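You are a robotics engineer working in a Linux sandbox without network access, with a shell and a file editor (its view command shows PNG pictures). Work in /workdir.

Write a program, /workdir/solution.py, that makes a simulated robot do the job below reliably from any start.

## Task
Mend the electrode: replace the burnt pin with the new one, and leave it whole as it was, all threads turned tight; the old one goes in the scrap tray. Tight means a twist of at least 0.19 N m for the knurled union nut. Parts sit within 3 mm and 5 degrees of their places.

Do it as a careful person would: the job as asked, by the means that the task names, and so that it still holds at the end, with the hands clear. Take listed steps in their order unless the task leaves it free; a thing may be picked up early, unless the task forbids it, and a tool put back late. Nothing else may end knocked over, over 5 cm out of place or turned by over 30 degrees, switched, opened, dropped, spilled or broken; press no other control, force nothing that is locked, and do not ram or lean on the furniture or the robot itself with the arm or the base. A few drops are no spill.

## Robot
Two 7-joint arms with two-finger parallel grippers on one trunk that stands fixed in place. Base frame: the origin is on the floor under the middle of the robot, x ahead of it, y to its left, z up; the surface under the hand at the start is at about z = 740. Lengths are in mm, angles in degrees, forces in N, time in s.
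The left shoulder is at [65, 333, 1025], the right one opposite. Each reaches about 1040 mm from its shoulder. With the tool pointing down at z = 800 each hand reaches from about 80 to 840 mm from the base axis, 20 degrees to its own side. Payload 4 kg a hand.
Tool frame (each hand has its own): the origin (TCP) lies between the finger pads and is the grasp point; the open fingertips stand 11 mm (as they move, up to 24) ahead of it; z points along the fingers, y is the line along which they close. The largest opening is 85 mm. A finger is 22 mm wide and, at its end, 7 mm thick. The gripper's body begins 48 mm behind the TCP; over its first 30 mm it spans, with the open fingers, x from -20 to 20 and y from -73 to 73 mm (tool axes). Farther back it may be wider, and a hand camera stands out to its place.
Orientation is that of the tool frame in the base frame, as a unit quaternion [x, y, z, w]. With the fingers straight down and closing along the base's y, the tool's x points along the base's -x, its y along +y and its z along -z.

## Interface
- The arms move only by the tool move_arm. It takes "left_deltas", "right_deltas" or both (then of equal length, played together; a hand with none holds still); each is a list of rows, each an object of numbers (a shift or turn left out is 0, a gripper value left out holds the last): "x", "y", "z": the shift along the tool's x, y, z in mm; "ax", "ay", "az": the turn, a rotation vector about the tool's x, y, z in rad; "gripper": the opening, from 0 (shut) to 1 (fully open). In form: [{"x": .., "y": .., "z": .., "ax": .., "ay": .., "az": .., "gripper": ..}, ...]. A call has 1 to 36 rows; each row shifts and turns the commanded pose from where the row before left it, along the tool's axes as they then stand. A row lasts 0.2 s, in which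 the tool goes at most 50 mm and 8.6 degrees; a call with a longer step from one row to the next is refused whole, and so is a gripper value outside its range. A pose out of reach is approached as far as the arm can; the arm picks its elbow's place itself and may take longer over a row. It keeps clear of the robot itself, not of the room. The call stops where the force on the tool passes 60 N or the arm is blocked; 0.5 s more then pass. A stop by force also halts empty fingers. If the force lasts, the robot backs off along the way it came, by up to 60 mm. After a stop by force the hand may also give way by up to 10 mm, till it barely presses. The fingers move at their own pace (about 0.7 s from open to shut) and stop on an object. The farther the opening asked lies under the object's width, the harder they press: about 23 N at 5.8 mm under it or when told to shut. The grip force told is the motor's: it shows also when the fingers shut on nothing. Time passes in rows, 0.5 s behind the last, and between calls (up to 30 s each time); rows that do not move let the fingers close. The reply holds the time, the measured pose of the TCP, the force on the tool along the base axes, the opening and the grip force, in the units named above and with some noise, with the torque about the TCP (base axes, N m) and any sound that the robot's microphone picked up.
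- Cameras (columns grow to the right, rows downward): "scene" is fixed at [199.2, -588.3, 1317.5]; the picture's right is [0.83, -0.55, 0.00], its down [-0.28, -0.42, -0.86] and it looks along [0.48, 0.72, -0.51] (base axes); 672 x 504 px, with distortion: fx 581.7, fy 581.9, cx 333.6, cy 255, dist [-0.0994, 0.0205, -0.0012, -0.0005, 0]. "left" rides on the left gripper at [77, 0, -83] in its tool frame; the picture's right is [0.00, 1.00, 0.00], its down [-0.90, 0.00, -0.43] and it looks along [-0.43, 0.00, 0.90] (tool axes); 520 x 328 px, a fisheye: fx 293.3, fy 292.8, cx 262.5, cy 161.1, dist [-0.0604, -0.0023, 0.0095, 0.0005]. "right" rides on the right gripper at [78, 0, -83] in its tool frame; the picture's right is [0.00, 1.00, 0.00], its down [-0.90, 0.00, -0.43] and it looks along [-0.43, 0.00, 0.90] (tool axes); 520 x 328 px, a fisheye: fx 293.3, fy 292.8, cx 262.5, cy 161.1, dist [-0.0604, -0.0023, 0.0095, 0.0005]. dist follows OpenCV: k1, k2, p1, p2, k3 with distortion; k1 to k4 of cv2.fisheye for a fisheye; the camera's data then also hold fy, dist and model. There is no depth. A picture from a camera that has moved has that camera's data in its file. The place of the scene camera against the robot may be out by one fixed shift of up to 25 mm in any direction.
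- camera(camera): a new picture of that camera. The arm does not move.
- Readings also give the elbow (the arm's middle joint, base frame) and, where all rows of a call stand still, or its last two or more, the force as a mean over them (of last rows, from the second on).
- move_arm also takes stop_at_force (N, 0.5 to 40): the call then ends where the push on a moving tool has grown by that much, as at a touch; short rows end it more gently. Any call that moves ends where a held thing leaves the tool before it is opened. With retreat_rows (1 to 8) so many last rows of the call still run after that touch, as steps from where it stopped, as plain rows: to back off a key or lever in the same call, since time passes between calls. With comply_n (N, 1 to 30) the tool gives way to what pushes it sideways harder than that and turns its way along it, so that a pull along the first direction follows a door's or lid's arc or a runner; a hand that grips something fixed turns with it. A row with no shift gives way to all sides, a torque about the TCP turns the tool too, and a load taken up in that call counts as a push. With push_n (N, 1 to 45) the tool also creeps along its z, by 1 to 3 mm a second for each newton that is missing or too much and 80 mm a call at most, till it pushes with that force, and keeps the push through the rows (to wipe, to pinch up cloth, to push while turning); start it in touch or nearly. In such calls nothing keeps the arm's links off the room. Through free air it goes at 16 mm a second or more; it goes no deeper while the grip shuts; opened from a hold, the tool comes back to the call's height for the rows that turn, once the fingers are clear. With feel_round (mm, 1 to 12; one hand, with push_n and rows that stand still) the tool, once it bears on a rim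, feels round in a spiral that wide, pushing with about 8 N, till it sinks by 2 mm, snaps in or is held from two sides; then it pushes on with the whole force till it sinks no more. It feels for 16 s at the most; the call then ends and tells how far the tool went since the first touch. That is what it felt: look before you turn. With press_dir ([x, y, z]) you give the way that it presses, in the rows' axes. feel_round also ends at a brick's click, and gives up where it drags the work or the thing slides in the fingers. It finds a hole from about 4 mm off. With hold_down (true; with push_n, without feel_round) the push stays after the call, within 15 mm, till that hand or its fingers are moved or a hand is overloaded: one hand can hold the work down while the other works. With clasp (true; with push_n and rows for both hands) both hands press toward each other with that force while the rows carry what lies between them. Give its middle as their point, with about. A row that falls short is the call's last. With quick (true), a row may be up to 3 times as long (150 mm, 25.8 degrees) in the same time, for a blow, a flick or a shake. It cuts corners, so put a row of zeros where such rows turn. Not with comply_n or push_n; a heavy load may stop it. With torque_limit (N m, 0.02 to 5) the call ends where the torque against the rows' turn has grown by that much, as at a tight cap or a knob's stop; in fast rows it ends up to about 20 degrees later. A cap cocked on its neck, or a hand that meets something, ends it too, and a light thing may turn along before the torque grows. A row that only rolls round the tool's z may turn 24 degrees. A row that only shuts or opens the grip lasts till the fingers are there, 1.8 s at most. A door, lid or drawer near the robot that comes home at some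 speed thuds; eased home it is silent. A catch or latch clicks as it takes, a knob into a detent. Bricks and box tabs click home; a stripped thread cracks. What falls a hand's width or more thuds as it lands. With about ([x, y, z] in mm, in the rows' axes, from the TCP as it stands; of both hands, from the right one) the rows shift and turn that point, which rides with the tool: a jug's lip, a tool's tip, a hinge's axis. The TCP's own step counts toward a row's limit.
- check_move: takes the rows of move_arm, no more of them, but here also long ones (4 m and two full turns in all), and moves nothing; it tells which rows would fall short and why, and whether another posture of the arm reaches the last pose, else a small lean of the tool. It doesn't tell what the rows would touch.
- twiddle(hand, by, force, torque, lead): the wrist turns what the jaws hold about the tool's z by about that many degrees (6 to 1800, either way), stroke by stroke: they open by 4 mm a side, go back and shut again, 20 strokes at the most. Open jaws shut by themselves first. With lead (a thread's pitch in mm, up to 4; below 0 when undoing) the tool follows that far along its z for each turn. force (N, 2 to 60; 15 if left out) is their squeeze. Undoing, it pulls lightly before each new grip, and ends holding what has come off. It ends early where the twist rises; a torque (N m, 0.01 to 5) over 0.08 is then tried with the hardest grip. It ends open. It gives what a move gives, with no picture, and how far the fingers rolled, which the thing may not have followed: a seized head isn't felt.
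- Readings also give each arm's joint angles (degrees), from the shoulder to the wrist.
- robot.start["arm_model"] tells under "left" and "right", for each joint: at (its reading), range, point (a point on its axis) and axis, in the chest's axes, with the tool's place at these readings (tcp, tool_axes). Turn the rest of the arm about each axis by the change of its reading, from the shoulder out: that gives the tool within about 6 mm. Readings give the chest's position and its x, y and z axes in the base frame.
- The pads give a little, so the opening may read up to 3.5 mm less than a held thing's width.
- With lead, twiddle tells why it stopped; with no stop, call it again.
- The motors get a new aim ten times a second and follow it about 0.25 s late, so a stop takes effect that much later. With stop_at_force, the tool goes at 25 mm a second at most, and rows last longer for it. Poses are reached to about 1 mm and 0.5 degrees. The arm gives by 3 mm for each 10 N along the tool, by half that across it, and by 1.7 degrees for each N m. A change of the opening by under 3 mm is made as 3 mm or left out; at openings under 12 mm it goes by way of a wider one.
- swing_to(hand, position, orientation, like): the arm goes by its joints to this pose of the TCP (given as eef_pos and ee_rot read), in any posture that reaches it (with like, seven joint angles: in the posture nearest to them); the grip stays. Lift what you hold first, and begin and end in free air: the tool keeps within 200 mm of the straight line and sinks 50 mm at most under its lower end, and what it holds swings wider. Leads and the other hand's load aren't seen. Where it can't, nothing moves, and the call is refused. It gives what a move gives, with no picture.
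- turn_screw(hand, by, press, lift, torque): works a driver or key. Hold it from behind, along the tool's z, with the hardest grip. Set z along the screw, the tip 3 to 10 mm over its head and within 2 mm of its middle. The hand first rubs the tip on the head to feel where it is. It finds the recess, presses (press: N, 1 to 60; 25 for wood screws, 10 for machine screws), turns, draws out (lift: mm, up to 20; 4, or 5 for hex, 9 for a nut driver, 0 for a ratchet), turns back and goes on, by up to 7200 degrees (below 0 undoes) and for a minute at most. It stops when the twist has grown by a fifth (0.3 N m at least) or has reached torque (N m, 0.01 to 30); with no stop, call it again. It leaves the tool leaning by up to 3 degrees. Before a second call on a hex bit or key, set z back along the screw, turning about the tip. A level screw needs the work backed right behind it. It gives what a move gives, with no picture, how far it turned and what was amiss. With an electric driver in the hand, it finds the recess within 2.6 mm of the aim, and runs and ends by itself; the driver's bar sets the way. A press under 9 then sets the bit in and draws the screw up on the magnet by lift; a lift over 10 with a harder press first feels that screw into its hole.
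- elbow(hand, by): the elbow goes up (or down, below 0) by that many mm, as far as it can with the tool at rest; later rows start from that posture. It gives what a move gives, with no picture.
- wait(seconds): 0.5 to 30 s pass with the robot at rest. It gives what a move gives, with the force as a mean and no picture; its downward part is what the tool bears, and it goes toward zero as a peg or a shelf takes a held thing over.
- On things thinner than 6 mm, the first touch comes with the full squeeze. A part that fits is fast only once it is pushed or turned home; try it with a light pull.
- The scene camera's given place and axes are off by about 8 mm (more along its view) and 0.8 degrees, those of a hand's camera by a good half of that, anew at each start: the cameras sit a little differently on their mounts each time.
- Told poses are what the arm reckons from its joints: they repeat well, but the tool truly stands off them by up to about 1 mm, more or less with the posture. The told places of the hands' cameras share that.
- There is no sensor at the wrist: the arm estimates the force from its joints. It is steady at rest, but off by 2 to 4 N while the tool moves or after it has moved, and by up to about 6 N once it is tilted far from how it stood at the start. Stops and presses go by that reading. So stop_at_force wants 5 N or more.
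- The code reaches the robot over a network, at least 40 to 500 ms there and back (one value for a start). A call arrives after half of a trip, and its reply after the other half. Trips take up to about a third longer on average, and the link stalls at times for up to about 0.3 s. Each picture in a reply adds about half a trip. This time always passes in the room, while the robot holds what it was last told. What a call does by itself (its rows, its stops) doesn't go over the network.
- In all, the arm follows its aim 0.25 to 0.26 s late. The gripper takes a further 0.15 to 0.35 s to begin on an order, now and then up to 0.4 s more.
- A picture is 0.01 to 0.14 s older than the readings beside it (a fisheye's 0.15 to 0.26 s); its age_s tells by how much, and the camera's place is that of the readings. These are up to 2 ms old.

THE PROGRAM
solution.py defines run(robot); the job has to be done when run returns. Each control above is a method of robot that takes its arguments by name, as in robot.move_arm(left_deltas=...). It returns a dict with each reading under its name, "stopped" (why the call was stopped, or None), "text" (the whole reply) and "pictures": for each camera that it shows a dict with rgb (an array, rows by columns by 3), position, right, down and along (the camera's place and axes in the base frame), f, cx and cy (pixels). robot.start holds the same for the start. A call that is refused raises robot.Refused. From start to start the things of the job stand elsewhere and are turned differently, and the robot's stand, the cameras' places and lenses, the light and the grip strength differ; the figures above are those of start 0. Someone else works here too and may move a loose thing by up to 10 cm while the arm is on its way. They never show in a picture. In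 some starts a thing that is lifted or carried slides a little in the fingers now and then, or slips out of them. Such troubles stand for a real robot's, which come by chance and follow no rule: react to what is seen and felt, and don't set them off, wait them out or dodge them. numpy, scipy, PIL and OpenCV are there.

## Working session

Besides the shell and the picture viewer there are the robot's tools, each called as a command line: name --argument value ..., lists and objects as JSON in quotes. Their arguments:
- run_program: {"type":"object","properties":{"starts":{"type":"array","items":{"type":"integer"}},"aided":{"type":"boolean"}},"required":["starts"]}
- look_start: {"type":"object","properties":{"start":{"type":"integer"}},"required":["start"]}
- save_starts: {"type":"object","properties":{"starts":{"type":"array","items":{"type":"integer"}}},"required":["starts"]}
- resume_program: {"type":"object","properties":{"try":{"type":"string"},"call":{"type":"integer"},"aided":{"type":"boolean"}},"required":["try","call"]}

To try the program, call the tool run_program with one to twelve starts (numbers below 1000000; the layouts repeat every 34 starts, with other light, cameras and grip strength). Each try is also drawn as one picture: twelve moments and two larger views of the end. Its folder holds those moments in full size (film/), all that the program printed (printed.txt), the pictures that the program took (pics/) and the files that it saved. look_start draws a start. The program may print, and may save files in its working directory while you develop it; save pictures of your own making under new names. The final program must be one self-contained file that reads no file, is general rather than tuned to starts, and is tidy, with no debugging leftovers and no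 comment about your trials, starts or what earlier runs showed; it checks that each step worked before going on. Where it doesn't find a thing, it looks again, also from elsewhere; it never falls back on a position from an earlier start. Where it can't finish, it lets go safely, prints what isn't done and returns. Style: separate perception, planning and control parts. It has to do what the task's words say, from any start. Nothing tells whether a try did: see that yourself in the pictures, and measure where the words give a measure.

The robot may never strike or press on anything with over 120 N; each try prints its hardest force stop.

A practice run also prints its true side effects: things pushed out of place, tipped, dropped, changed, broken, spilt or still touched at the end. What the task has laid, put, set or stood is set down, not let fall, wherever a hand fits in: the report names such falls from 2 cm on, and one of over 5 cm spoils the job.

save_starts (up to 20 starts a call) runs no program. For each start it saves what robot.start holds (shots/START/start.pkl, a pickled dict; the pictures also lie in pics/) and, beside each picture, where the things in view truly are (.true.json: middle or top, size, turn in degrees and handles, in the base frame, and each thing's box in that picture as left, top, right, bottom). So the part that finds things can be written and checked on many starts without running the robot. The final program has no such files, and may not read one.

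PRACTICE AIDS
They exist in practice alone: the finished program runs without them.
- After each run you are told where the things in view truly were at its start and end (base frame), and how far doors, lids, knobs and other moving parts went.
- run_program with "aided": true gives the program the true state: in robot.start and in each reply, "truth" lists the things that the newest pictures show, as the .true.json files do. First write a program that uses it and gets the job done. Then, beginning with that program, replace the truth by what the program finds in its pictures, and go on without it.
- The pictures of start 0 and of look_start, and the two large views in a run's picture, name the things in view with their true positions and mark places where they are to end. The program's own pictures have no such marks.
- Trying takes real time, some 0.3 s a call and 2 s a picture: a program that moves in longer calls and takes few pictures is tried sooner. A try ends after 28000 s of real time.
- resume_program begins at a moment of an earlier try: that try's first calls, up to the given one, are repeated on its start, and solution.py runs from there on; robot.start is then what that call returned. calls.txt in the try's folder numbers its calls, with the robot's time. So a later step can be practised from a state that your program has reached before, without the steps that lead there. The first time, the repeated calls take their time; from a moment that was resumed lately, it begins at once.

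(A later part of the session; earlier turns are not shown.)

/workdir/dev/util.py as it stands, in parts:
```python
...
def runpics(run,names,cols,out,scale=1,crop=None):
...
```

View /workdir/pics/a.png

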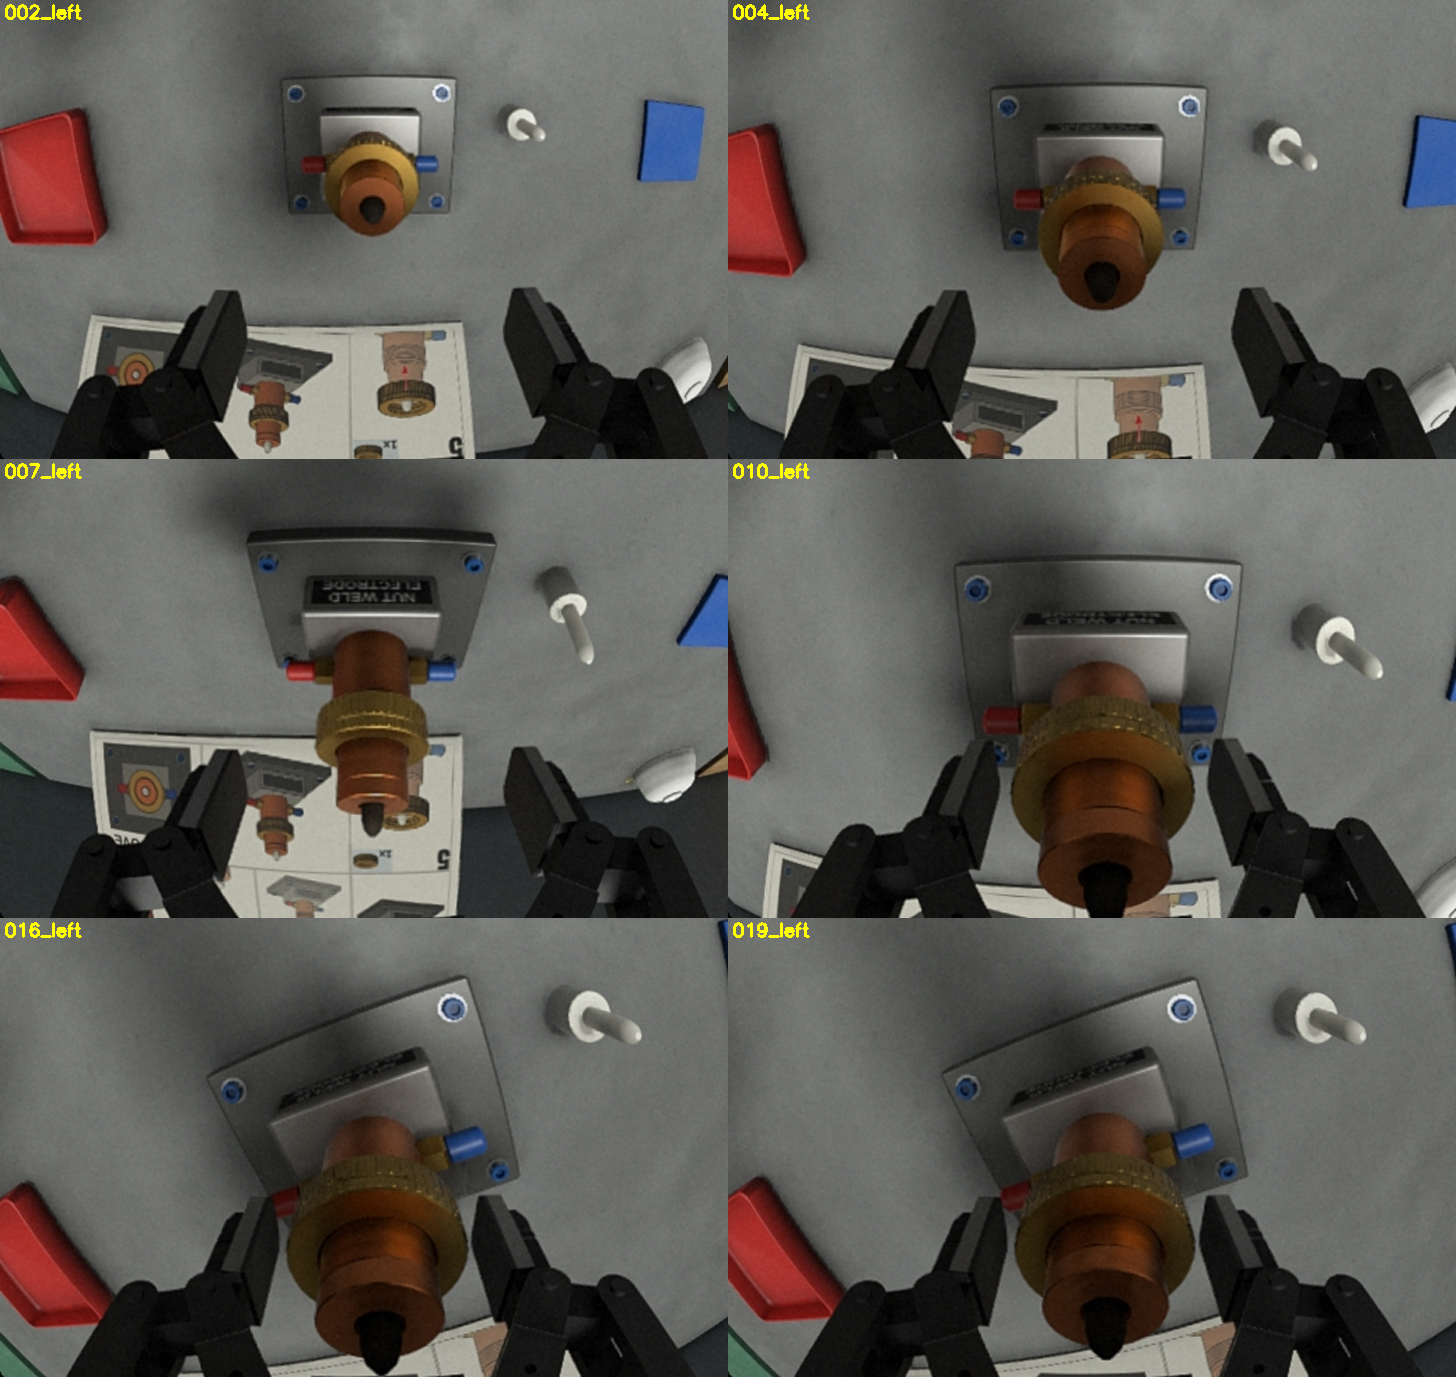

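View /workdir/runs/003_start0/film.png

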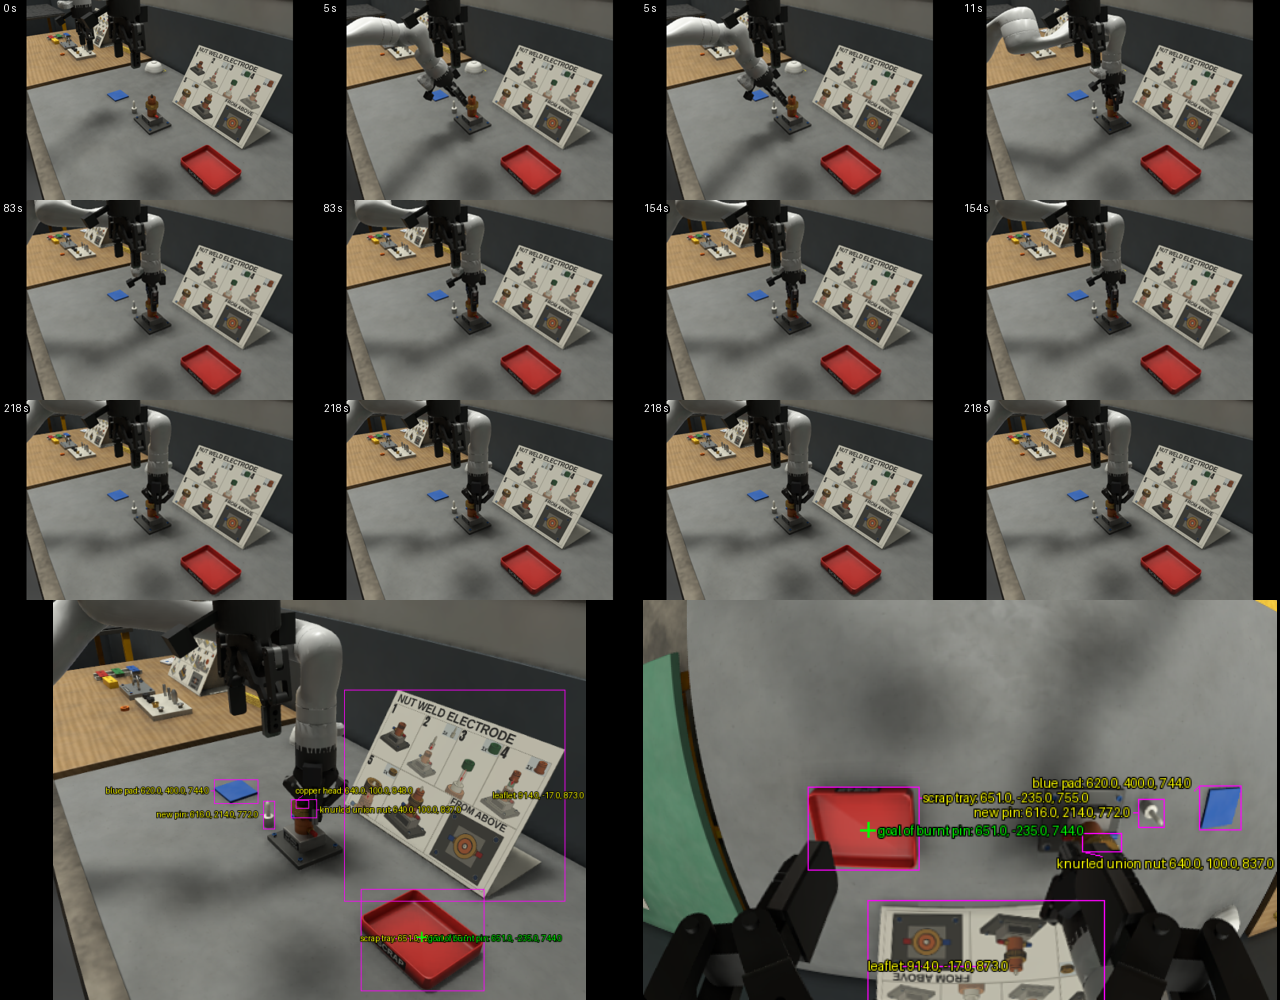

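```bash
cd /workdir; cat > dev/base.py <<'E'
import numpy as np, pickle
from scipy.spatial.transform import Rotation as Rot
DOWN=np.array([[-1.,0,0],[0,1,0],[0,0,-1]])
def ori(yaw=0,tilt=0):
    return Rot.from_euler('z',yaw,degrees=True).as_matrix()@Rot.from_euler('y',-tilt,degrees=True).as_matrix()@DOWN
class R:
    def __init__(s,robot):
        s.r=robot; s.last=robot.start; s.log=[]; s.verbose=True
        if 'left_eef_pos' not in s.last: s.last=robot.wait(seconds=0.5)
        s.cmd={h:s.pose(h) for h in('left','right')}
    def note(s,name,rep,h=None):
        s.last=rep if 'left_eef_pos' in rep else s.last
        s.log.append((name,rep))
        if s.verbose:
            p,M=s.pose(h); pc,Mc=s.cmd[h]
            ex=[l for l in rep['text'].split('\n') if not l.startswith(('left_','right_','chest','time','left joints','right joints'))]
            print(f">> {len(s.log)} t={rep['time']} {name} p={p} dp={np.round(p-pc,1)} dr={np.round(np.degrees(Rot.from_matrix(M@Mc.T).as_rotvec()),1)} F={rep.get(h+'_mean force',rep[h+'_ft_force'])} T={rep[h+'_wrist_torque']} w={rep[h+'_grip_width']} gf={rep[h+'_grip_force']} j7={rep[h+'_joint angles'][6]}",*ex)
        return rep
    def pose(s,h):
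        return np.array(s.last[h+'_eef_pos']),Rot.from_quat(s.last[h+'_ee_rot']).as_matrix()
    def sync(s,h): s.cmd[h]=s.pose(h)
    def rows(s,h,p,M=None,step=40,grip=None):
        p0,M0=s.cmd[h]
        if M is None: M=M0
        rv=Rot.from_matrix(M0.T@M).as_rotvec(); d=np.array(p,float)-p0
        n=max(1,int(np.ceil(np.linalg.norm(d)/step)),int(np.ceil(np.linalg.norm(rv)/0.14)))
        out=[];Mi=M0
        for i in range(n):
            t=Mi.T@d/n
            row=dict(x=t[0],y=t[1],z=t[2],ax=rv[0]/n,ay=rv[1]/n,az=rv[2]/n)
            if grip is not None: row['gripper']=grip/85
            out.append({k:float(v) for k,v in row.items()}); Mi=Mi@Rot.from_rotvec(rv/n).as_matrix()
        s.cmd[h]=(np.array(p,float),M)
        return out
    def go(s,h,p,M=None,step=40,grip=None,still=0,**k):
        return s.note(f'go',s.r.move_arm(**{h+'_deltas':s.rows(h,p,M,step,grip)+[{'x':0.}]*still},**k),h)
    def dz(s,h,dz,**k):
        return s.go(h,s.cmd[h][0]+[0,0,dz],**k)
    def roll(s,h,deg,lead=0,step=20,**k):
        n=int(np.ceil(abs(deg)/step)); rows=[dict(az=float(np.radians(deg/n)),z=float(lead*deg/360/n)) for i in range(n)]
        p,M=s.cmd[h]; s.cmd[h]=(p+M[:,2]*lead*deg/360,M@Rot.from_euler('z',deg,degrees=True).as_matrix())
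        return s.note(f'roll {deg}',s.r.move_arm(**{h+'_deltas':rows},**k),h)
    def grip(s,h,w):
        return s.note(f'grip {w}',s.r.move_arm(**{h+'_deltas':[{'gripper':w/85}]}),h)
    def wait(s,h,t=0.5): return s.note('wait',s.r.wait(seconds=t),h)
    def cam(s,c,*names):
        rep=s.r.camera(camera=c); s.log.append(('cam',rep))
        print('>> cam',len(s.log),c,[(t['name'],t['centre'],t['size'],t['yaw'],t['tilt']) for t in rep.get('truth',[]) if any(n in t['name'] for n in names)]); return rep
    def save(s):
        pickle.dump(s.log,open('log.pkl','wb'))
E
cat > dev/e2.py <<'E'
def run(robot):
    r=R(robot); h='left'
    E=np.array([640,100,0.])
    r.go(h,E+[0,0,930],ori(0)); r.wait(h); r.wait(h,1)
    r.go(h,E+[0,0,838],ori(0),grip=66,step=20); r.wait(h)
    for k in range(7):
        r.roll(h,270)
        r.grip(h,0)
        r.roll(h,-270,lead=1.5)
        r.wait(h)
        r.dz(h,2.5,still=3)
        rep=r.cam(h,'nut','head')
        if r.last['left_mean force'][2]>-3: break
        r.dz(h,-2.5)
        r.grip(h,66)
    r.dz(h,20,step=8); r.cam(h,'nut','head')
    r.dz(h,50,step=15); r.cam(h,'nut','head')
    r.cam('scene')
    r.save()
E
cat dev/base.py dev/e2.py > solution.py
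```

```text
(no output)
```

run_program --starts '[0]' --aided true

```text
start 0: the program ran to its end; ended at 103 s after 56 calls; force stops 0; side effects: ne nut is still touched; picture: runs/004_start0/film.png
truly, at the start (base frame, mm): new pin middle [616.0, 214.0, 772.0], turned -110.0 degrees; copper head middle [640.0, 100.0, 848.0], turned -90.0 degrees; knurled union nut middle [640.0, 100.0, 831.0], turned -90.0 degrees; burnt pin middle [640.0, 100.0, 848.0], turned -90.0 degrees; tray top [651.0, -235.0, 744.0], turned -89.0 degrees; blue pad middle [620.0, 400.0, 744.0], turned -86.0 degrees
truly, at the end (base frame, mm): new pin middle [616.0, 214.0, 772.0], turned -110.0 degrees; copper head middle [640.0, 100.0, 848.0], turned -90.0 degrees; knurled union nut middle [640.0, 100.0, 910.0], turned 91.0 degrees; burnt pin middle [640.0, 100.0, 848.0], turned -90.0 degrees; tray top [651.0, -235.0, 744.0], turned -89.0 degrees; leaflet middle [914.0, -17.0, 873.0], turned -89.0 degrees; blue pad middle [620.0, 400.0, 744.0], turned -86.0 degrees; scrap tray middle [651.0, -235.0, 755.0], turned -89.0 degrees
-0.2] F=[-0.87, 0.11, 0.16] T=[-0.02, 0.06, 0.11] w=52.0 gf=22.7 j7=41.7
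>> 40 t=81.3 roll -270 p=[639.6  99.9 844.9] dp=[-0.4 -0.1  1.3] dr=[ 0.  -0.2  0.1] F=[-0.2, 1.4, 0.3] T=[-0.08, 0.19, 0.18] w=52.0 gf=22.9 j7=-167.6
>> 41 t=82.5 wait p=[639.6  99.9 844.9] dp=[-0.4 -0.1  1.3] dr=[ 0.  -0.1 -0.1] F=[-0.43, 0.3, 0.39] T=[0.08, 0.1, 0.1] w=52.0 gf=22.5 j7=-167.4
>> 42 t=83.9 go p=[639.6  99.9 845. ] dp=[-0.4 -0.1 -1.1] dr=[ 0.  -0.1 -0.1] F=[0.75, -0.45, -3.98] T=[0.04, 0.09, 0.15] w=52.0 gf=23.1 j7=-167.4
>> cam 43 left [('copper head', [640.0, 100.0, 848.0], [39.0, 39.0, 36.0], -90.0, 0), ('knurled union nut', [640.0, 100.0, 837.0], [52.0, 52.0, 18.0], -179.0, 0)]
>> 44 t=84.9 go p=[639.6  99.9 844.9] dp=[-0.4 -0.1  1.3] dr=[ 0.  -0.1 -0.1] F=[-0.5, -0.3, -1.0] T=[0.03, 0.14, 0.14] w=52.0 gf=22.9 j7=-167.4
>> 45 t=86.3 grip 66 p=[639.7  99.9 845.1] dp=[-0.3 -0.1  1.5] dr=[-0.1 -0.2 -0.1] F=[-0.07, -0.42, 0.3] T=[0.03, 0.09, 0.15] w=66.5 gf=0.2 j7=-167.4
>> 46 t=90.8 roll 270 p=[640.   99.9 844.4] dp=[ 0.  -0.1  0.8] dr=[ 0.1 -0.1 -0.3] F=[-0.6, -0.4, 0.8] T=[-0.08, 0.01, 0.21] w=66.5 gf=0.0 j7=41.7
>> 47 t=92.8 grip 0 p=[639.6 100.  845.2] dp=[-0.4  0.   1.6] dr=[ 0.2  0.  -0.2] F=[-2.59, 0.32, 1.73] T=[0.05, -0.09, 0.1] w=52.0 gf=22.7 j7=41.8
>> 48 t=97.2 roll -270 p=[640.5 100.  846.3] dp=[0.5 0.  1.5] dr=[-0.1  0.1  0.2] F=[0.9, 0.7, 0.1] T=[-0.14, 0.37, 0.2] w=52.0 gf=22.8 j7=-168.1
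>> 49 t=98.4 wait p=[640.4 100.5 846. ] dp=[0.4 0.5 1.2] dr=[-0.1  0.1  0.1] F=[1.11, 0.6, 0.04] T=[-0.17, 0.35, 0.22] w=52.0 gf=23.0 j7=-167.9
>> 50 t=99.8 go p=[640.3 100.3 848.6] dp=[0.3 0.3 1.4] dr=[-0.1  0.2  0.1] F=[0.53, 0.65, -0.18] T=[-0.19, 0.34, 0.07] w=52.0 gf=22.3 j7=-168.0
>> cam 51 left [('copper head', [640.0, 100.0, 848.0], [39.0, 39.0, 36.0], -90.0, 0), ('knurled union nut', [640.0, 101.0, 840.0], [52.0, 52.0, 18.0], 91.0, 0)]
>> 52 t=101.2 go p=[640.2  99.9 868.9] dp=[ 0.2 -0.1  1.6] dr=[-0.1  0.1  0.1] F=[-0.7, 0.1, -1.4] T=[-0.1, -0.15, 0.02] w=52.0 gf=22.8 j7=-168.9
>> cam 53 left [('copper head', [640.0, 100.0, 848.0], [39.0, 39.0, 36.0], -90.0, 0), ('knurled union nut', [640.0, 100.0, 861.0], [52.0, 52.0, 18.0], 91.0, 0)]
>> 54 t=102.8 go p=[640.1  99.9 919.3] dp=[ 0.1 -0.1  2. ] dr=[-0.1  0.2  0.1] F=[-0.3, -0.3, -0.1] T=[-0.06, 0.11, -0.02] w=52.0 gf=23.3 j7=-171.2
>> cam 55 left [('copper head', [640.0, 100.0, 848.0], [39.0, 39.0, 36.0], -90.0, 0), ('knurled union nut', [640.0, 100.0, 911.0], [52.0, 52.0, 18.0], 91.0, 0)]
>> cam 56 scene []
```

```bash
cd /workdir; cat $(ls -d runs/* | tail -1)/printed.txt
```

```text
>> 1 t=2.2 go p=[640.5 100.2 929.7] dp=[ 0.5  0.2 -0.3] dr=[0.2 0.2 0. ] F=[0.1, -0.8, 0.6] T=[-0.02, 0.14, 0.12] w=85.2 gf=0.0 j7=-175.5
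>> 2 t=3.4 wait p=[640.4 100.  930.2] dp=[0.4 0.  0.2] dr=[ 0.   0.  -0.1] F=[0.01, -0.86, 0.29] T=[0.0, -0.01, 0.17] w=85.2 gf=0.0 j7=-175.3
>> 3 t=5.0 wait p=[640.4 100.1 930.1] dp=[0.4 0.1 0.1] dr=[ 0.   0.  -0.1] F=[0.01, -0.87, 0.27] T=[0.0, -0.03, 0.17] w=85.2 gf=0.1 j7=-175.3
>> 4 t=6.6 go p=[640.7 100.2 838.1] dp=[0.7 0.2 0.1] dr=[0. 0. 0.] F=[-0.9, -1.3, -0.1] T=[0.12, -0.18, 0.09] w=66.5 gf=0.0 j7=-171.3
>> 5 t=7.7 wait p=[640.5 100.1 837.7] dp=[ 0.5  0.1 -0.3] dr=[ 0.   0.  -0.1] F=[-0.79, -1.38, -0.01] T=[0.17, -0.14, 0.09] w=66.5 gf=0.0 j7=-171.3
>> 6 t=12.3 roll 270 p=[640.8 100.8 839.1] dp=[0.8 0.8 1.1] dr=[ 0.   0.  -0.2] F=[0.8, -0.3, 0.2] T=[-0.21, 0.18, 0.05] w=66.5 gf=0.1 j7=43.1
>> 7 t=14.2 grip 0 p=[639.6  99.9 838.2] dp=[-0.4 -0.1  0.2] dr=[-0.   0.2 -0.3] F=[0.55, -0.19, 0.15] T=[0.0, 0.3, 0.08] w=52.0 gf=22.5 j7=43.3
>> 8 t=18.7 roll -270 p=[640.  100.1 839.5] dp=[0.  0.1 0.4] dr=[0.1 0.  0.1] F=[0.4, 1.3, -0.5] T=[-0.09, 0.18, 0.25] w=52.0 gf=22.4 j7=-167.3
>> 9 t=19.8 wait p=[640.  100.1 839.5] dp=[0.  0.1 0.4] dr=[0.1 0.  0. ] F=[0.08, 0.52, -0.27] T=[-0.31, 0.2, 0.27] w=52.0 gf=22.9 j7=-167.3
>> 10 t=21.2 go p=[640.  100.1 839.5] dp=[ 0.   0.1 -2.1] dr=[0.1 0.  0. ] F=[1.23, -0.16, -4.47] T=[-0.19, 0.15, 0.23] w=52.0 gf=22.8 j7=-167.2
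>> cam 11 left [('copper head', [640.0, 100.0, 848.0], [39.0, 39.0, 36.0], -90.0, 0), ('knurled union nut', [640.0, 100.0, 832.0], [52.0, 52.0, 18.0], -180.0, 0)]
>> 12 t=22.2 go p=[640.  100.1 839.5] dp=[0.  0.1 0.4] dr=[0.1 0.  0. ] F=[0.0, -0.1, -1.9] T=[-0.17, 0.19, 0.22] w=52.0 gf=22.4 j7=-167.2
>> 13 t=23.5 grip 66 p=[640.1 100.  839.7] dp=[0.1 0.  0.6] dr=[0.1 0.  0. ] F=[0.41, -0.09, -0.31] T=[-0.2, 0.14, 0.26] w=66.5 gf=0.1 j7=-167.3
>> 14 t=28.0 roll 270 p=[640.4 100.6 839.2] dp=[0.4 0.6 0.1] dr=[ 0.  -0.2 -0.3] F=[0.0, -0.2, 1.3] T=[-0.1, 0.19, 0.21] w=66.5 gf=0.0 j7=42.8
>> 15 t=29.7 grip 0 p=[639.5 100.2 840.2] dp=[-0.5  0.2  1.1] dr=[ 0.1 -0.1 -0.2] F=[-1.76, 0.65, 2.22] T=[0.01, 0.27, 0.19] w=52.0 gf=22.7 j7=42.8
>> 16 t=34.2 roll -270 p=[640.   99.9 841.3] dp=[ 0.  -0.1  1. ] dr=[ 0.1 -0.1  0.5] F=[-3.9, 2.2, -1.2] T=[-0.21, 0.13, 0.11] w=52.0 gf=22.8 j7=-167.9
>> 17 t=35.3 wait p=[640.   99.9 841.3] dp=[ 0.  -0.1  1. ] dr=[ 0.1 -0.1  0.5] F=[-3.5, 2.24, -1.47] T=[-0.13, 0.09, 0.08] w=52.0 gf=23.4 j7=-167.8
>> 18 t=36.8 go p=[640.   99.9 841.3] dp=[ 0.  -0.1 -1.5] dr=[ 0.1 -0.1  0.5] F=[-2.54, 1.87, -4.47] T=[-0.12, 0.03, 0.08] w=52.0 gf=22.8 j7=-167.8
>> cam 19 left [('copper head', [640.0, 100.0, 848.0], [39.0, 39.0, 36.0], -90.0, 0), ('knurled union nut', [640.0, 100.0, 833.0], [52.0, 52.0, 18.0], 91.0, 0)]
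>> 20 t=37.8 go p=[640.   99.9 841.3] dp=[ 0.  -0.1  1. ] dr=[ 0.1 -0.1  0.5] F=[-3.2, 2.2, -1.7] T=[-0.13, 0.11, 0.08] w=52.0 gf=22.5 j7=-167.8
>> 21 t=39.0 grip 66 p=[640.1  99.9 841.1] dp=[ 0.1 -0.1  0.9] dr=[ 0.1 -0.2  0.1] F=[-0.75, 0.59, -0.61] T=[-0.03, 0.02, 0.07] w=66.5 gf=0.0 j7=-167.4
>> 22 t=43.5 roll 270 p=[640.3 100.1 841.1] dp=[0.3 0.1 0.9] dr=[ 0.1 -0.2 -0.3] F=[-0.4, 0.1, 0.1] T=[-0.09, -0.02, 0.08] w=66.5 gf=0.0 j7=42.6
>> 23 t=45.4 grip 0 p=[639.6 100.3 841. ] dp=[-0.4  0.3  0.8] dr=[ 0.1 -0.1 -0.2] F=[-1.76, 0.84, 0.69] T=[-0.1, 0.0, 0.02] w=52.0 gf=22.9 j7=42.7
>> 24 t=50.0 roll -270 p=[640.2 100.1 842.1] dp=[0.2 0.1 0.7] dr=[0. 0. 0.] F=[-2.0, -0.4, -1.4] T=[-0.27, 0.2, 0.17] w=52.0 gf=22.9 j7=-167.4
>> 25 t=51.1 wait p=[640.2 100.1 842.1] dp=[0.2 0.1 0.7] dr=[ 0.  -0.1  0. ] F=[-0.69, -1.13, -1.12] T=[-0.04, 0.19, 0.15] w=52.0 gf=23.1 j7=-167.4
>> 26 t=52.5 go p=[640.2 100.1 842.1] dp=[ 0.2  0.1 -1.8] dr=[0. 0. 0.] F=[0.29, -1.25, -5.44] T=[-0.04, 0.12, 0.16] w=52.0 gf=22.7 j7=-167.4
>> cam 27 left [('copper head', [640.0, 100.0, 848.0], [39.0, 39.0, 36.0], -90.0, 0), ('knurled union nut', [640.0, 100.0, 835.0], [52.0, 52.0, 18.0], 1.0, 0)]
>> 28 t=53.5 go p=[640.2 100.1 842. ] dp=[0.2 0.1 0.6] dr=[0. 0. 0.] F=[-1.2, -0.8, -2.3] T=[-0.04, 0.18, 0.17] w=52.0 gf=22.6 j7=-167.4
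>> 29 t=54.7 grip 66 p=[640.3 100.1 842.2] dp=[0.3 0.1 0.8] dr=[ 0.  -0.1  0. ] F=[-0.42, -1.02, -1.18] T=[-0.03, 0.18, 0.13] w=66.5 gf=0.1 j7=-167.4
>> 30 t=59.3 roll 270 p=[640.1  99.9 841.8] dp=[ 0.1 -0.1  0.4] dr=[ 0.  -0.2 -0.2] F=[1.0, 0.8, 1.4] T=[-0.16, 0.14, 0.09] w=66.5 gf=0.2 j7=42.5
>> 31 t=61.1 grip 0 p=[639.7  99.7 842.2] dp=[-0.3 -0.3  0.8] dr=[ 0.  -0.2 -0.2] F=[-0.12, 0.2, 1.57] T=[-0.17, 0.05, 0.17] w=52.0 gf=22.7 j7=42.6
>> 32 t=65.5 roll -270 p=[639.2 100.  843.9] dp=[-0.8  0.   1.4] dr=[0.  0.  0.1] F=[-2.3, 2.6, -0.5] T=[-0.05, 0.07, 0.0] w=52.0 gf=22.9 j7=-166.8
>> 33 t=66.6 wait p=[639.2 100.  843.9] dp=[-0.8  0.   1.4] dr=[0.  0.  0.1] F=[-2.8, 2.68, -0.01] T=[-0.14, 0.1, 0.04] w=52.0 gf=22.6 j7=-166.8
>> 34 t=68.0 go p=[639.2 100.  843.9] dp=[-0.8  0.  -1.1] dr=[-0.1  0.   0.1] F=[-1.85, 2.51, -3.03] T=[-0.2, 0.09, 0.02] w=52.0 gf=22.6 j7=-166.8
>> cam 35 left [('copper head', [640.0, 100.0, 848.0], [39.0, 39.0, 36.0], -90.0, 0), ('knurled union nut', [640.0, 100.0, 836.0], [52.0, 52.0, 18.0], -89.0, 0)]
>> 36 t=69.0 go p=[639.3 100.  843.9] dp=[-0.7  0.   1.4] dr=[-0.1  0.   0.1] F=[-2.7, 2.8, -0.2] T=[-0.19, 0.09, 0.03] w=52.0 gf=22.8 j7=-166.8
>> 37 t=70.5 grip 66 p=[640.1  99.8 843.3] dp=[ 0.1 -0.2  0.8] dr=[-0.1  0.   0.1] F=[-1.06, 0.99, 0.48] T=[-0.05, 0.06, 0.07] w=66.5 gf=0.1 j7=-166.9
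>> 38 t=74.9 roll 270 p=[640.4 100.2 843.7] dp=[0.4 0.2 1.2] dr=[ 0.1 -0.2 -0.2] F=[-0.8, 0.2, -0.5] T=[-0.07, 0.0, 0.12] w=66.5 gf=0.0 j7=41.8
>> 39 t=76.9 grip 0 p=[639.9  99.9 843.6] dp=[-0.1 -0.1  1.1] dr=[ 0.1 -0.1 -0.2] F=[-0.87, 0.11, 0.16] T=[-0.02, 0.06, 0.11] w=52.0 gf=22.7 j7=41.7
>> 40 t=81.3 roll -270 p=[639.6  99.9 844.9] dp=[-0.4 -0.1  1.3] dr=[ 0.  -0.2  0.1] F=[-0.2, 1.4, 0.3] T=[-0.08, 0.19, 0.18] w=52.0 gf=22.9 j7=-167.6
>> 41 t=82.5 wait p=[639.6  99.9 844.9] dp=[-0.4 -0.1  1.3] dr=[ 0.  -0.1 -0.1] F=[-0.43, 0.3, 0.39] T=[0.08, 0.1, 0.1] w=52.0 gf=22.5 j7=-167.4
>> 42 t=83.9 go p=[639.6  99.9 845. ] dp=[-0.4 -0.1 -1.1] dr=[ 0.  -0.1 -0.1] F=[0.75, -0.45, -3.98] T=[0.04, 0.09, 0.15] w=52.0 gf=23.1 j7=-167.4
>> cam 43 left [('copper head', [640.0, 100.0, 848.0], [39.0, 39.0, 36.0], -90.0, 0), ('knurled union nut', [640.0, 100.0, 837.0], [52.0, 52.0, 18.0], -179.0, 0)]
>> 44 t=84.9 go p=[639.6  99.9 844.9] dp=[-0.4 -0.1  1.3] dr=[ 0.  -0.1 -0.1] F=[-0.5, -0.3, -1.0] T=[0.03, 0.14, 0.14] w=52.0 gf=22.9 j7=-167.4
>> 45 t=86.3 grip 66 p=[639.7  99.9 845.1] dp=[-0.3 -0.1  1.5] dr=[-0.1 -0.2 -0.1] F=[-0.07, -0.42, 0.3] T=[0.03, 0.09, 0.15] w=66.5 gf=0.2 j7=-167.4
>> 46 t=90.8 roll 270 p=[640.   99.9 844.4] dp=[ 0.  -0.1  0.8] dr=[ 0.1 -0.1 -0.3] F=[-0.6, -0.4, 0.8] T=[-0.08, 0.01, 0.21] w=66.5 gf=0.0 j7=41.7
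>> 47 t=92.8 grip 0 p=[639.6 100.  845.2] dp=[-0.4  0.   1.6] dr=[ 0.2  0.  -0.2] F=[-2.59, 0.32, 1.73] T=[0.05, -0.09, 0.1] w=52.0 gf=22.7 j7=41.8
>> 48 t=97.2 roll -270 p=[640.5 100.  846.3] dp=[0.5 0.  1.5] dr=[-0.1  0.1  0.2] F=[0.9, 0.7, 0.1] T=[-0.14, 0.37, 0.2] w=52.0 gf=22.8 j7=-168.1
>> 49 t=98.4 wait p=[640.4 100.5 846. ] dp=[0.4 0.5 1.2] dr=[-0.1  0.1  0.1] F=[1.11, 0.6, 0.04] T=[-0.17, 0.35, 0.22] w=52.0 gf=23.0 j7=-167.9
>> 50 t=99.8 go p=[640.3 100.3 848.6] dp=[0.3 0.3 1.4] dr=[-0.1  0.2  0.1] F=[0.53, 0.65, -0.18] T=[-0.19, 0.34, 0.07] w=52.0 gf=22.3 j7=-168.0
>> cam 51 left [('copper head', [640.0, 100.0, 848.0], [39.0, 39.0, 36.0], -90.0, 0), ('knurled union nut', [640.0, 101.0, 840.0], [52.0, 52.0, 18.0], 91.0, 0)]
>> 52 t=101.2 go p=[640.2  99.9 868.9] dp=[ 0.2 -0.1  1.6] dr=[-0.1  0.1  0.1] F=[-0.7, 0.1, -1.4] T=[-0.1, -0.15, 0.02] w=52.0 gf=22.8 j7=-168.9
>> cam 53 left [('copper head', [640.0, 100.0, 848.0], [39.0, 39.0, 36.0], -90.0, 0), ('knurled union nut', [640.0, 100.0, 861.0], [52.0, 52.0, 18.0], 91.0, 0)]
>> 54 t=102.8 go p=[640.1  99.9 919.3] dp=[ 0.1 -0.1  2. ] dr=[-0.1  0.2  0.1] F=[-0.3, -0.3, -0.1] T=[-0.06, 0.11, -0.02] w=52.0 gf=23.3 j7=-171.2
>> cam 55 left [('copper head', [640.0, 100.0, 848.0], [39.0, 39.0, 36.0], -90.0, 0), ('knurled union nut', [640.0, 100.0, 911.0], [52.0, 52.0, 18.0], 91.0, 0)]
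>> cam 56 scene []
```

```bash
cd /workdir; cat > dev/e3.py <<'E'
def run(robot):
    r=R(robot); h='left'
    E=np.array([640,100,0.])
    ALL=('nut','head','sleeve','burnt','bush','insul','guide')
    def place(xy,z):
        r.go(h,[xy[0],xy[1],930],ori(0)); r.go(h,[xy[0],xy[1],z+8],step=30)
        r.go(h,[xy[0],xy[1],z-6],step=2,stop_at_force=5); r.sync(h); r.cam(h,*ALL)
        r.grip(h,70); r.go(h,[xy[0],xy[1],z+60],step=20); r.cam(h,*ALL)
        r.go(h,[xy[0]-70,xy[1],z+40],ori(0,30)); r.cam(h,*ALL)
        r.go(h,[xy[0],xy[1],930],ori(0))
    def view():
        r.go(h,E+[0,0,900],ori(0)); rep=r.cam(h,*ALL); print([t for t in rep['truth']])
        r.go(h,E+[-60,0,870],ori(0,35)); r.cam(h,*ALL)
        r.go(h,E+[0,0,910],ori(0))
    place([520,100],757)
    view()
    r.go(h,E+[0,0,864],grip=55,step=15); r.grip(h,0); r.cam(h,*ALL)
    r.dz(h,10,step=3,still=2); r.dz(h,50,step=15); r.cam(h,*ALL); r.cam('scene',*ALL)
    place([520,0],774)
    view()
    r.cam('scene',*ALL)
    r.save()
E
cat dev/base.py dev/e3.py > solution.py
```

```text
(no output)
```

resume_program --try "004_start0" --call 54 --aided true

```text
start 0: the program ran to its end; ended at 140 s after 38 calls; force stops 0; side effects: none; picture: runs/005_start0/film.png
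truly, at the start (base frame, mm): new pin middle [616.0, 214.0, 772.0], turned -110.0 degrees; copper head middle [640.0, 100.0, 848.0], turned -90.0 degrees; knurled union nut middle [640.0, 100.0, 831.0], turned -90.0 degrees; burnt pin middle [640.0, 100.0, 848.0], turned -90.0 degrees; tray top [651.0, -235.0, 744.0], turned -89.0 degrees; blue pad middle [620.0, 400.0, 744.0], turned -86.0 degrees
truly, at the end (base frame, mm): new pin middle [616.0, 214.0, 772.0], turned -110.0 degrees; insulating sleeve middle [640.0, 100.0, 849.0], turned -90.0 degrees; copper head middle [554.0, 31.0, 758.0], turned -90.0 degrees; knurled union nut middle [521.0, 101.0, 749.0], turned 91.0 degrees; burnt pin middle [640.0, 100.0, 848.0], turned -90.0 degrees; tray top [651.0, -235.0, 744.0], turned -89.0 degrees; leaflet middle [914.0, -17.0, 873.0], turned -89.0 degrees; blue pad middle [620.0, 400.0, 744.0], turned -86.0 degrees; scrap tray middle [651.0, -235.0, 755.0], turned -89.0 degrees
.1 -0.3 -0.5] F=[-0.8, -0.1, 1.4] T=[-0.19, -0.02, 0.17] w=70.3 gf=0.1 j7=-172.9
>> cam 34 left [('insulating sleeve', [640.0, 100.0, 849.0], [24.0, 24.0, 14.0], -90.0, 0), ('copper head', [554.0, 31.0, 758.0], [39.0, 39.0, 36.0], -90.0, 0), ('knurled union nut', [521.0, 101.0, 749.0], [52.0, 52.0, 18.0], 91.0, 0), ('burnt pin', [640.0, 100.0, 848.0], [24.0, 24.0, 64.0], -90.0, 0)]
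[{'name': 'new pin', 'centre': [616.0, 214.0, 772.0], 'size': [24.0, 24.0, 64.0], 'yaw': -110.0, 'tilt': 0, 'foot_top_z': [740.0, 804.0]}, {'name': 'insulating sleeve', 'centre': [640.0, 100.0, 849.0], 'size': [24.0, 24.0, 14.0], 'yaw': -90.0, 'tilt': 0, 'foot_top_z': [842.0, 856.0]}, {'name': 'copper head', 'centre': [554.0, 31.0, 758.0], 'size': [39.0, 39.0, 36.0], 'yaw': -90.0, 'tilt': 0, 'foot_top_z': [740.0, 776.0]}, {'name': 'knurled union nut', 'centre': [521.0, 101.0, 749.0], 'size': [52.0, 52.0, 18.0], 'yaw': 91.0, 'tilt': 0, 'foot_top_z': [740.0, 758.0]}, {'name': 'burnt pin', 'centre': [640.0, 100.0, 848.0], 'size': [24.0, 24.0, 64.0], 'yaw': -90.0, 'tilt': 0, 'foot_top_z': [816.0, 880.0]}, {'name': 'tray', 'top': [651.0, -235.0, 744.0], 'size': [154.0, 124.0], 'yaw': -89.0}, {'name': 'leaflet', 'centre': [914.0, -17.0, 873.0], 'size': [420.0, 193.0, 265.0], 'yaw': -89.0, 'tilt': 0, 'foot_top_z': [740.0, 1005.0]}, {'name': 'blue pad', 'centre': [620.0, 400.0, 744.0], 'size': [90.0, 80.0, 8.0], 'yaw': -86.0, 'tilt': 0, 'foot_top_z': [740.0, 748.0]}, {'name': 'scrap tray', 'centre': [651.0, -235.0, 755.0], 'size': [160.0, 130.0, 30.0], 'yaw': -89.0, 'tilt': 0, 'foot_top_z': [740.0, 770.0]}]
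>> 35 t=137.5 go p=[624.4 128.6 880.3] dp=[44.4 28.6 10.3] dr=[-0.2 -0.7 -0.2] F=[0.7, -0.8, 1.4] T=[-0.03, 0.4, 0.15] w=70.3 gf=0.0 j7=-136.5
>> cam 36 left [('insulating sleeve', [640.0, 100.0, 849.0], [24.0, 24.0, 14.0], -90.0, 0), ('copper head', [554.0, 31.0, 758.0], [39.0, 39.0, 36.0], -90.0, 0), ('knurled union nut', [521.0, 101.0, 749.0], [52.0, 52.0, 18.0], 91.0, 0), ('burnt pin', [640.0, 100.0, 848.0], [24.0, 24.0, 64.0], -90.0, 0)]
>> 37 t=139.4 go p=[683.  128.3 920.2] dp=[43.  28.3 10.2] dr=[ 0.1 -0.7 -0.1] F=[-0.3, -1.1, 1.8] T=[0.17, 0.16, 0.15] w=70.3 gf=0.1 j7=-173.6
>> cam 38 scene [('insulating sleeve', [640.0, 100.0, 849.0], [24.0, 24.0, 14.0], -90.0, 0), ('copper head', [554.0, 31.0, 758.0], [39.0, 39.0, 36.0], -90.0, 0), ('knurled union nut', [521.0, 101.0, 749.0], [52.0, 52.0, 18.0], 91.0, 0), ('burnt pin', [640.0, 100.0, 848.0], [24.0, 24.0, 64.0], -90.0, 0)]
```

```bash
cd /workdir; d=$(ls -d runs/* | tail -1); echo $d; ls $d/pics/*.png | xargs -n1 basename | tr '\n' ' '; head -n 26 $d/printed.txt | cut -c1-330
```

```text
runs/005_start0
073_left.png 077_left.png 079_left.png 083_left.png 085_left.png 090_left.png 093_left.png 094_scene.png 098_left.png 101_left.png 104_left.png 107_left.png 109_left.png 112_scene.png >> 1 t=104.2 go p=[520.1 100.3 929.5] dp=[ 0.1  0.3 -0.5] dr=[ 0.1 -0.1  0.1] F=[-0.3, -0.1, -0.2] T=[0.01, 0.05, 0.1] w=52.0 gf=22.2 j7=-161.0
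>> 2 t=106.0 go p=[521.  101.2 763.6] dp=[ 1.   1.2 -1.4] dr=[0.1 0.  0.1] F=[0.7, -0.1, 1.0] T=[-0.02, 0.16, 0.14] w=52.0 gf=22.5 j7=-154.2
>> 3 t=107.7 go p=[521.3 101.1 760.6] dp=[1.3 1.1 9.6] dr=[0.1 0.  0.1] F=[0.7, 0.2, 1.6] T=[-0.12, 0.22, 0.17] w=52.0 gf=22.8 j7=-154.1 stopped in row 5 (left hand): the force on the tool changed by as much as was asked; the commanded pose now lies on the row's line, as far along as the tool got
>> cam 4 left [('copper head', [640.0, 100.0, 848.0], [39.0, 39.0, 36.0], -90.0, 0), ('knurled union nut', [521.0, 101.0, 752.0], [52.0, 52.0, 18.0], 91.0, 0), ('burnt pin', [640.0, 100.0, 848.0], [24.0, 24.0, 64.0], -90.0, 0)]
>> 5 t=109.0 grip 70 p=[521.3 101.1 760.6] dp=[0. 0. 0.] dr=[0. 0. 0.] F=[1.02, -0.07, 1.49] T=[-0.09, 0.22, 0.18] w=70.3 gf=0.2 j7=-154.1
>> 6 t=110.3 go p=[519.9  99.8 817.2] dp=[-0.1 -0.2  0.2] dr=[-0.1 -0.1 -0. ] F=[-0.3, -1.2, 1.4] T=[0.34, 0.0, 0.16] w=70.3 gf=0.0 j7=-156.0
>> cam 7 left [('copper head', [640.0, 100.0, 848.0], [39.0, 39.0, 36.0], -90.0, 0), ('knurled union nut', [521.0, 101.0, 749.0], [52.0, 52.0, 18.0], 91.0, 0), ('burnt pin', [640.0, 100.0, 848.0], [24.0, 24.0, 64.0], -90.0, 0)]
>> 8 t=111.9 go p=[449.3  99.9 797. ] dp=[-0.7 -0.1  0. ] dr=[-0.1 -0.4 -0.4] F=[0.5, -0.2, 0.6] T=[0.1, 0.29, 0.18] w=70.3 gf=0.1 j7=-135.2
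>> cam 9 left [('copper head', [640.0, 100.0, 848.0], [39.0, 39.0, 36.0], -90.0, 0), ('knurled union nut', [521.0, 101.0, 749.0], [52.0, 52.0, 18.0], 91.0, 0), ('burnt pin', [640.0, 100.0, 848.0], [24.0, 24.0, 64.0], -90.0, 0)]
>> 10 t=113.7 go p=[518.7  99.2 929.6] dp=[-1.3 -0.8 -0.4] dr=[ 0.2 -0.2 -0.5] F=[0.4, -1.2, 1.1] T=[-0.04, 0.24, 0.05] w=70.3 gf=0.0 j7=-160.1
>> 11 t=115.1 go p=[638.9  98.6 900.4] dp=[-1.1 -1.4  0.4] dr=[ 0.2  0.1 -0.5] F=[0.6, -0.5, 1.1] T=[0.02, 0.05, 0.08] w=70.3 gf=0.1 j7=-169.8
>> cam 12 left [('copper head', [640.0, 100.0, 848.0], [39.0, 39.0, 36.0], -90.0, 0), ('knurled union nut', [521.0, 101.0, 749.0], [52.0, 52.0, 18.0], 91.0, 0), ('burnt pin', [640.0, 100.0, 848.0], [24.0, 24.0, 64.0], -90.0, 0)]
[{'name': 'new pin', 'centre': [616.0, 214.0, 772.0], 'size': [24.0, 24.0, 64.0], 'yaw': -110.0, 'tilt': 0, 'foot_top_z': [740.0, 804.0]}, {'name': 'copper head', 'centre': [640.0, 100.0, 848.0], 'size': [39.0, 39.0, 36.0], 'yaw': -90.0, 'tilt': 0, 'foot_top_z': [830.0, 866.0]}, {'name': 'knurled union nut', 'centre': [521.0, 10
>> 13 t=116.9 go p=[579.2  99.6 870.8] dp=[-0.8 -0.4  0.8] dr=[ 0.2 -0.2 -0.5] F=[0.9, -0.1, 1.1] T=[-0.07, 0.48, 0.11] w=70.3 gf=0.1 j7=-139.9
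>> cam 14 left [('copper head', [640.0, 100.0, 848.0], [39.0, 39.0, 36.0], -90.0, 0), ('knurled union nut', [521.0, 101.0, 749.0], [52.0, 52.0, 18.0], 91.0, 0), ('burnt pin', [640.0, 100.0, 848.0], [24.0, 24.0, 64.0], -90.0, 0)]
>> 15 t=118.7 go p=[639.3  98.5 910.7] dp=[-0.7 -1.5  0.7] dr=[ 0.3 -0.3  0. ] F=[-0.4, -0.8, 0.1] T=[0.06, -0.04, 0.04] w=70.3 gf=0.1 j7=-171.2
>> 16 t=120.2 go p=[639.3  98.9 863.8] dp=[-0.7 -1.1 -0.2] dr=[ 0.2 -0.3 -0.5] F=[0.5, 0.2, 1.4] T=[-0.19, 0.18, 0.19] w=55.2 gf=0.1 j7=-168.4
>> 17 t=121.4 grip 0 p=[639.1  99.2 864.7] dp=[-0.9 -0.8  0.7] dr=[ 0.3 -0.3 -0.2] F=[0.7, 0.27, 1.65] T=[-0.03, 0.17, 0.14] w=31.9 gf=23.1 j7=-168.8
>> cam 18 left [('copper head', [640.0, 99.0, 848.0], [39.0, 39.0, 36.0], -90.0, 0), ('knurled union nut', [521.0, 101.0, 749.0], [52.0, 52.0, 18.0], 91.0, 0), ('burnt pin', [640.0, 100.0, 848.0], [24.0, 24.0, 64.0], -90.0, 0)]
>> 19 t=123.4 go p=[639.2  99.1 874.4] dp=[-0.8 -0.9  0.4] dr=[ 0.3 -0.3 -0.1] F=[0.55, 0.52, -0.83] T=[-0.09, 0.03, -0.03] w=31.9 gf=22.8 j7=-169.3
>> 20 t=124.8 go p=[639.2  99.2 924.4] dp=[-0.8 -0.8  0.4] dr=[ 0.3 -0.3 -0.1] F=[0.8, -0.2, 1.3] T=[0.01, 0.27, 0.07] w=31.9 gf=22.5 j7=-171.6
>> cam 21 left [('insulating sleeve', [640.0, 100.0, 849.0], [24.0, 24.0, 14.0], -90.0, 0), ('copper head', [640.0, 99.0, 908.0], [39.0, 39.0, 36.0], -90.0, 0), ('knurled union nut', [521.0, 101.0, 749.0], [52.0, 52.0, 18.0], 91.0, 0), ('burnt pin', [640.0, 100.0, 848.0], [24.0, 24.0, 64.0], -90.0, 0)]
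>> cam 22 scene [('insulating sleeve', [640.0, 100.0, 849.0], [24.0, 24.0, 14.0], -90.0, 0), ('copper head', [640.0, 99.0, 908.0], [39.0, 39.0, 36.0], -90.0, 0), ('knurled union nut', [521.0, 101.0, 749.0], [52.0, 52.0, 18.0], 91.0, 0), ('burnt pin', [640.0, 100.0, 848.0], [24.0, 24.0, 64.0], -90.0, 0)]
>> 23 t=126.4 go p=[554.   28.9 928.3] dp=[34.  28.9 -1.7] dr=[ 0.3 -0.3 -0.1] F=[0.6, 0.4, -0.8] T=[-0.12, 0.16, 0.18] w=31.9 gf=22.3 j7=-175.2 left hand out of reach, approached as far as the arm can: row 3 (row 3: the arm would meet the other arm; short by 6.0 mm and 0.0 degrees)
>> 24 t=127.2 go p=[553.4  28.4 928.2] dp=[ 33.4  28.4 146.2] dr=[ 0.3 -0.3 -0.2] F=[-0.2, -0.5, -0.6] T=[0.1, 0.03, 0.23] w=31.9 gf=23.2 j7=-175.1 left hand out of reach, approached as far as the arm can: row 1 (row 1: the arm would meet the other arm; short by 30.0 mm and 0.0 degrees)
>> 25 t=129.2 go p=[553.4  28.5 921.7] dp=[ 33.4  28.5 153.7] dr=[ 0.3 -0.3 -0.1] F=[0.0, 0.2, -0.3] T=[-0.14, 0.04, 0.25] w=31.9 gf=22.7 j7=-175.3
```

```bash
cd /workdir/dev; python3 -c "
from util import *
runpics('005',['073','077','079','083','085','090','093','104','107','109'],4,'../pics/a.png',1.5,(130,40,400,328))
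runpics('005',['094','112'],2,'../pics/b.png',4,(240,150,390,340))
"
```

```text
(no output)
```

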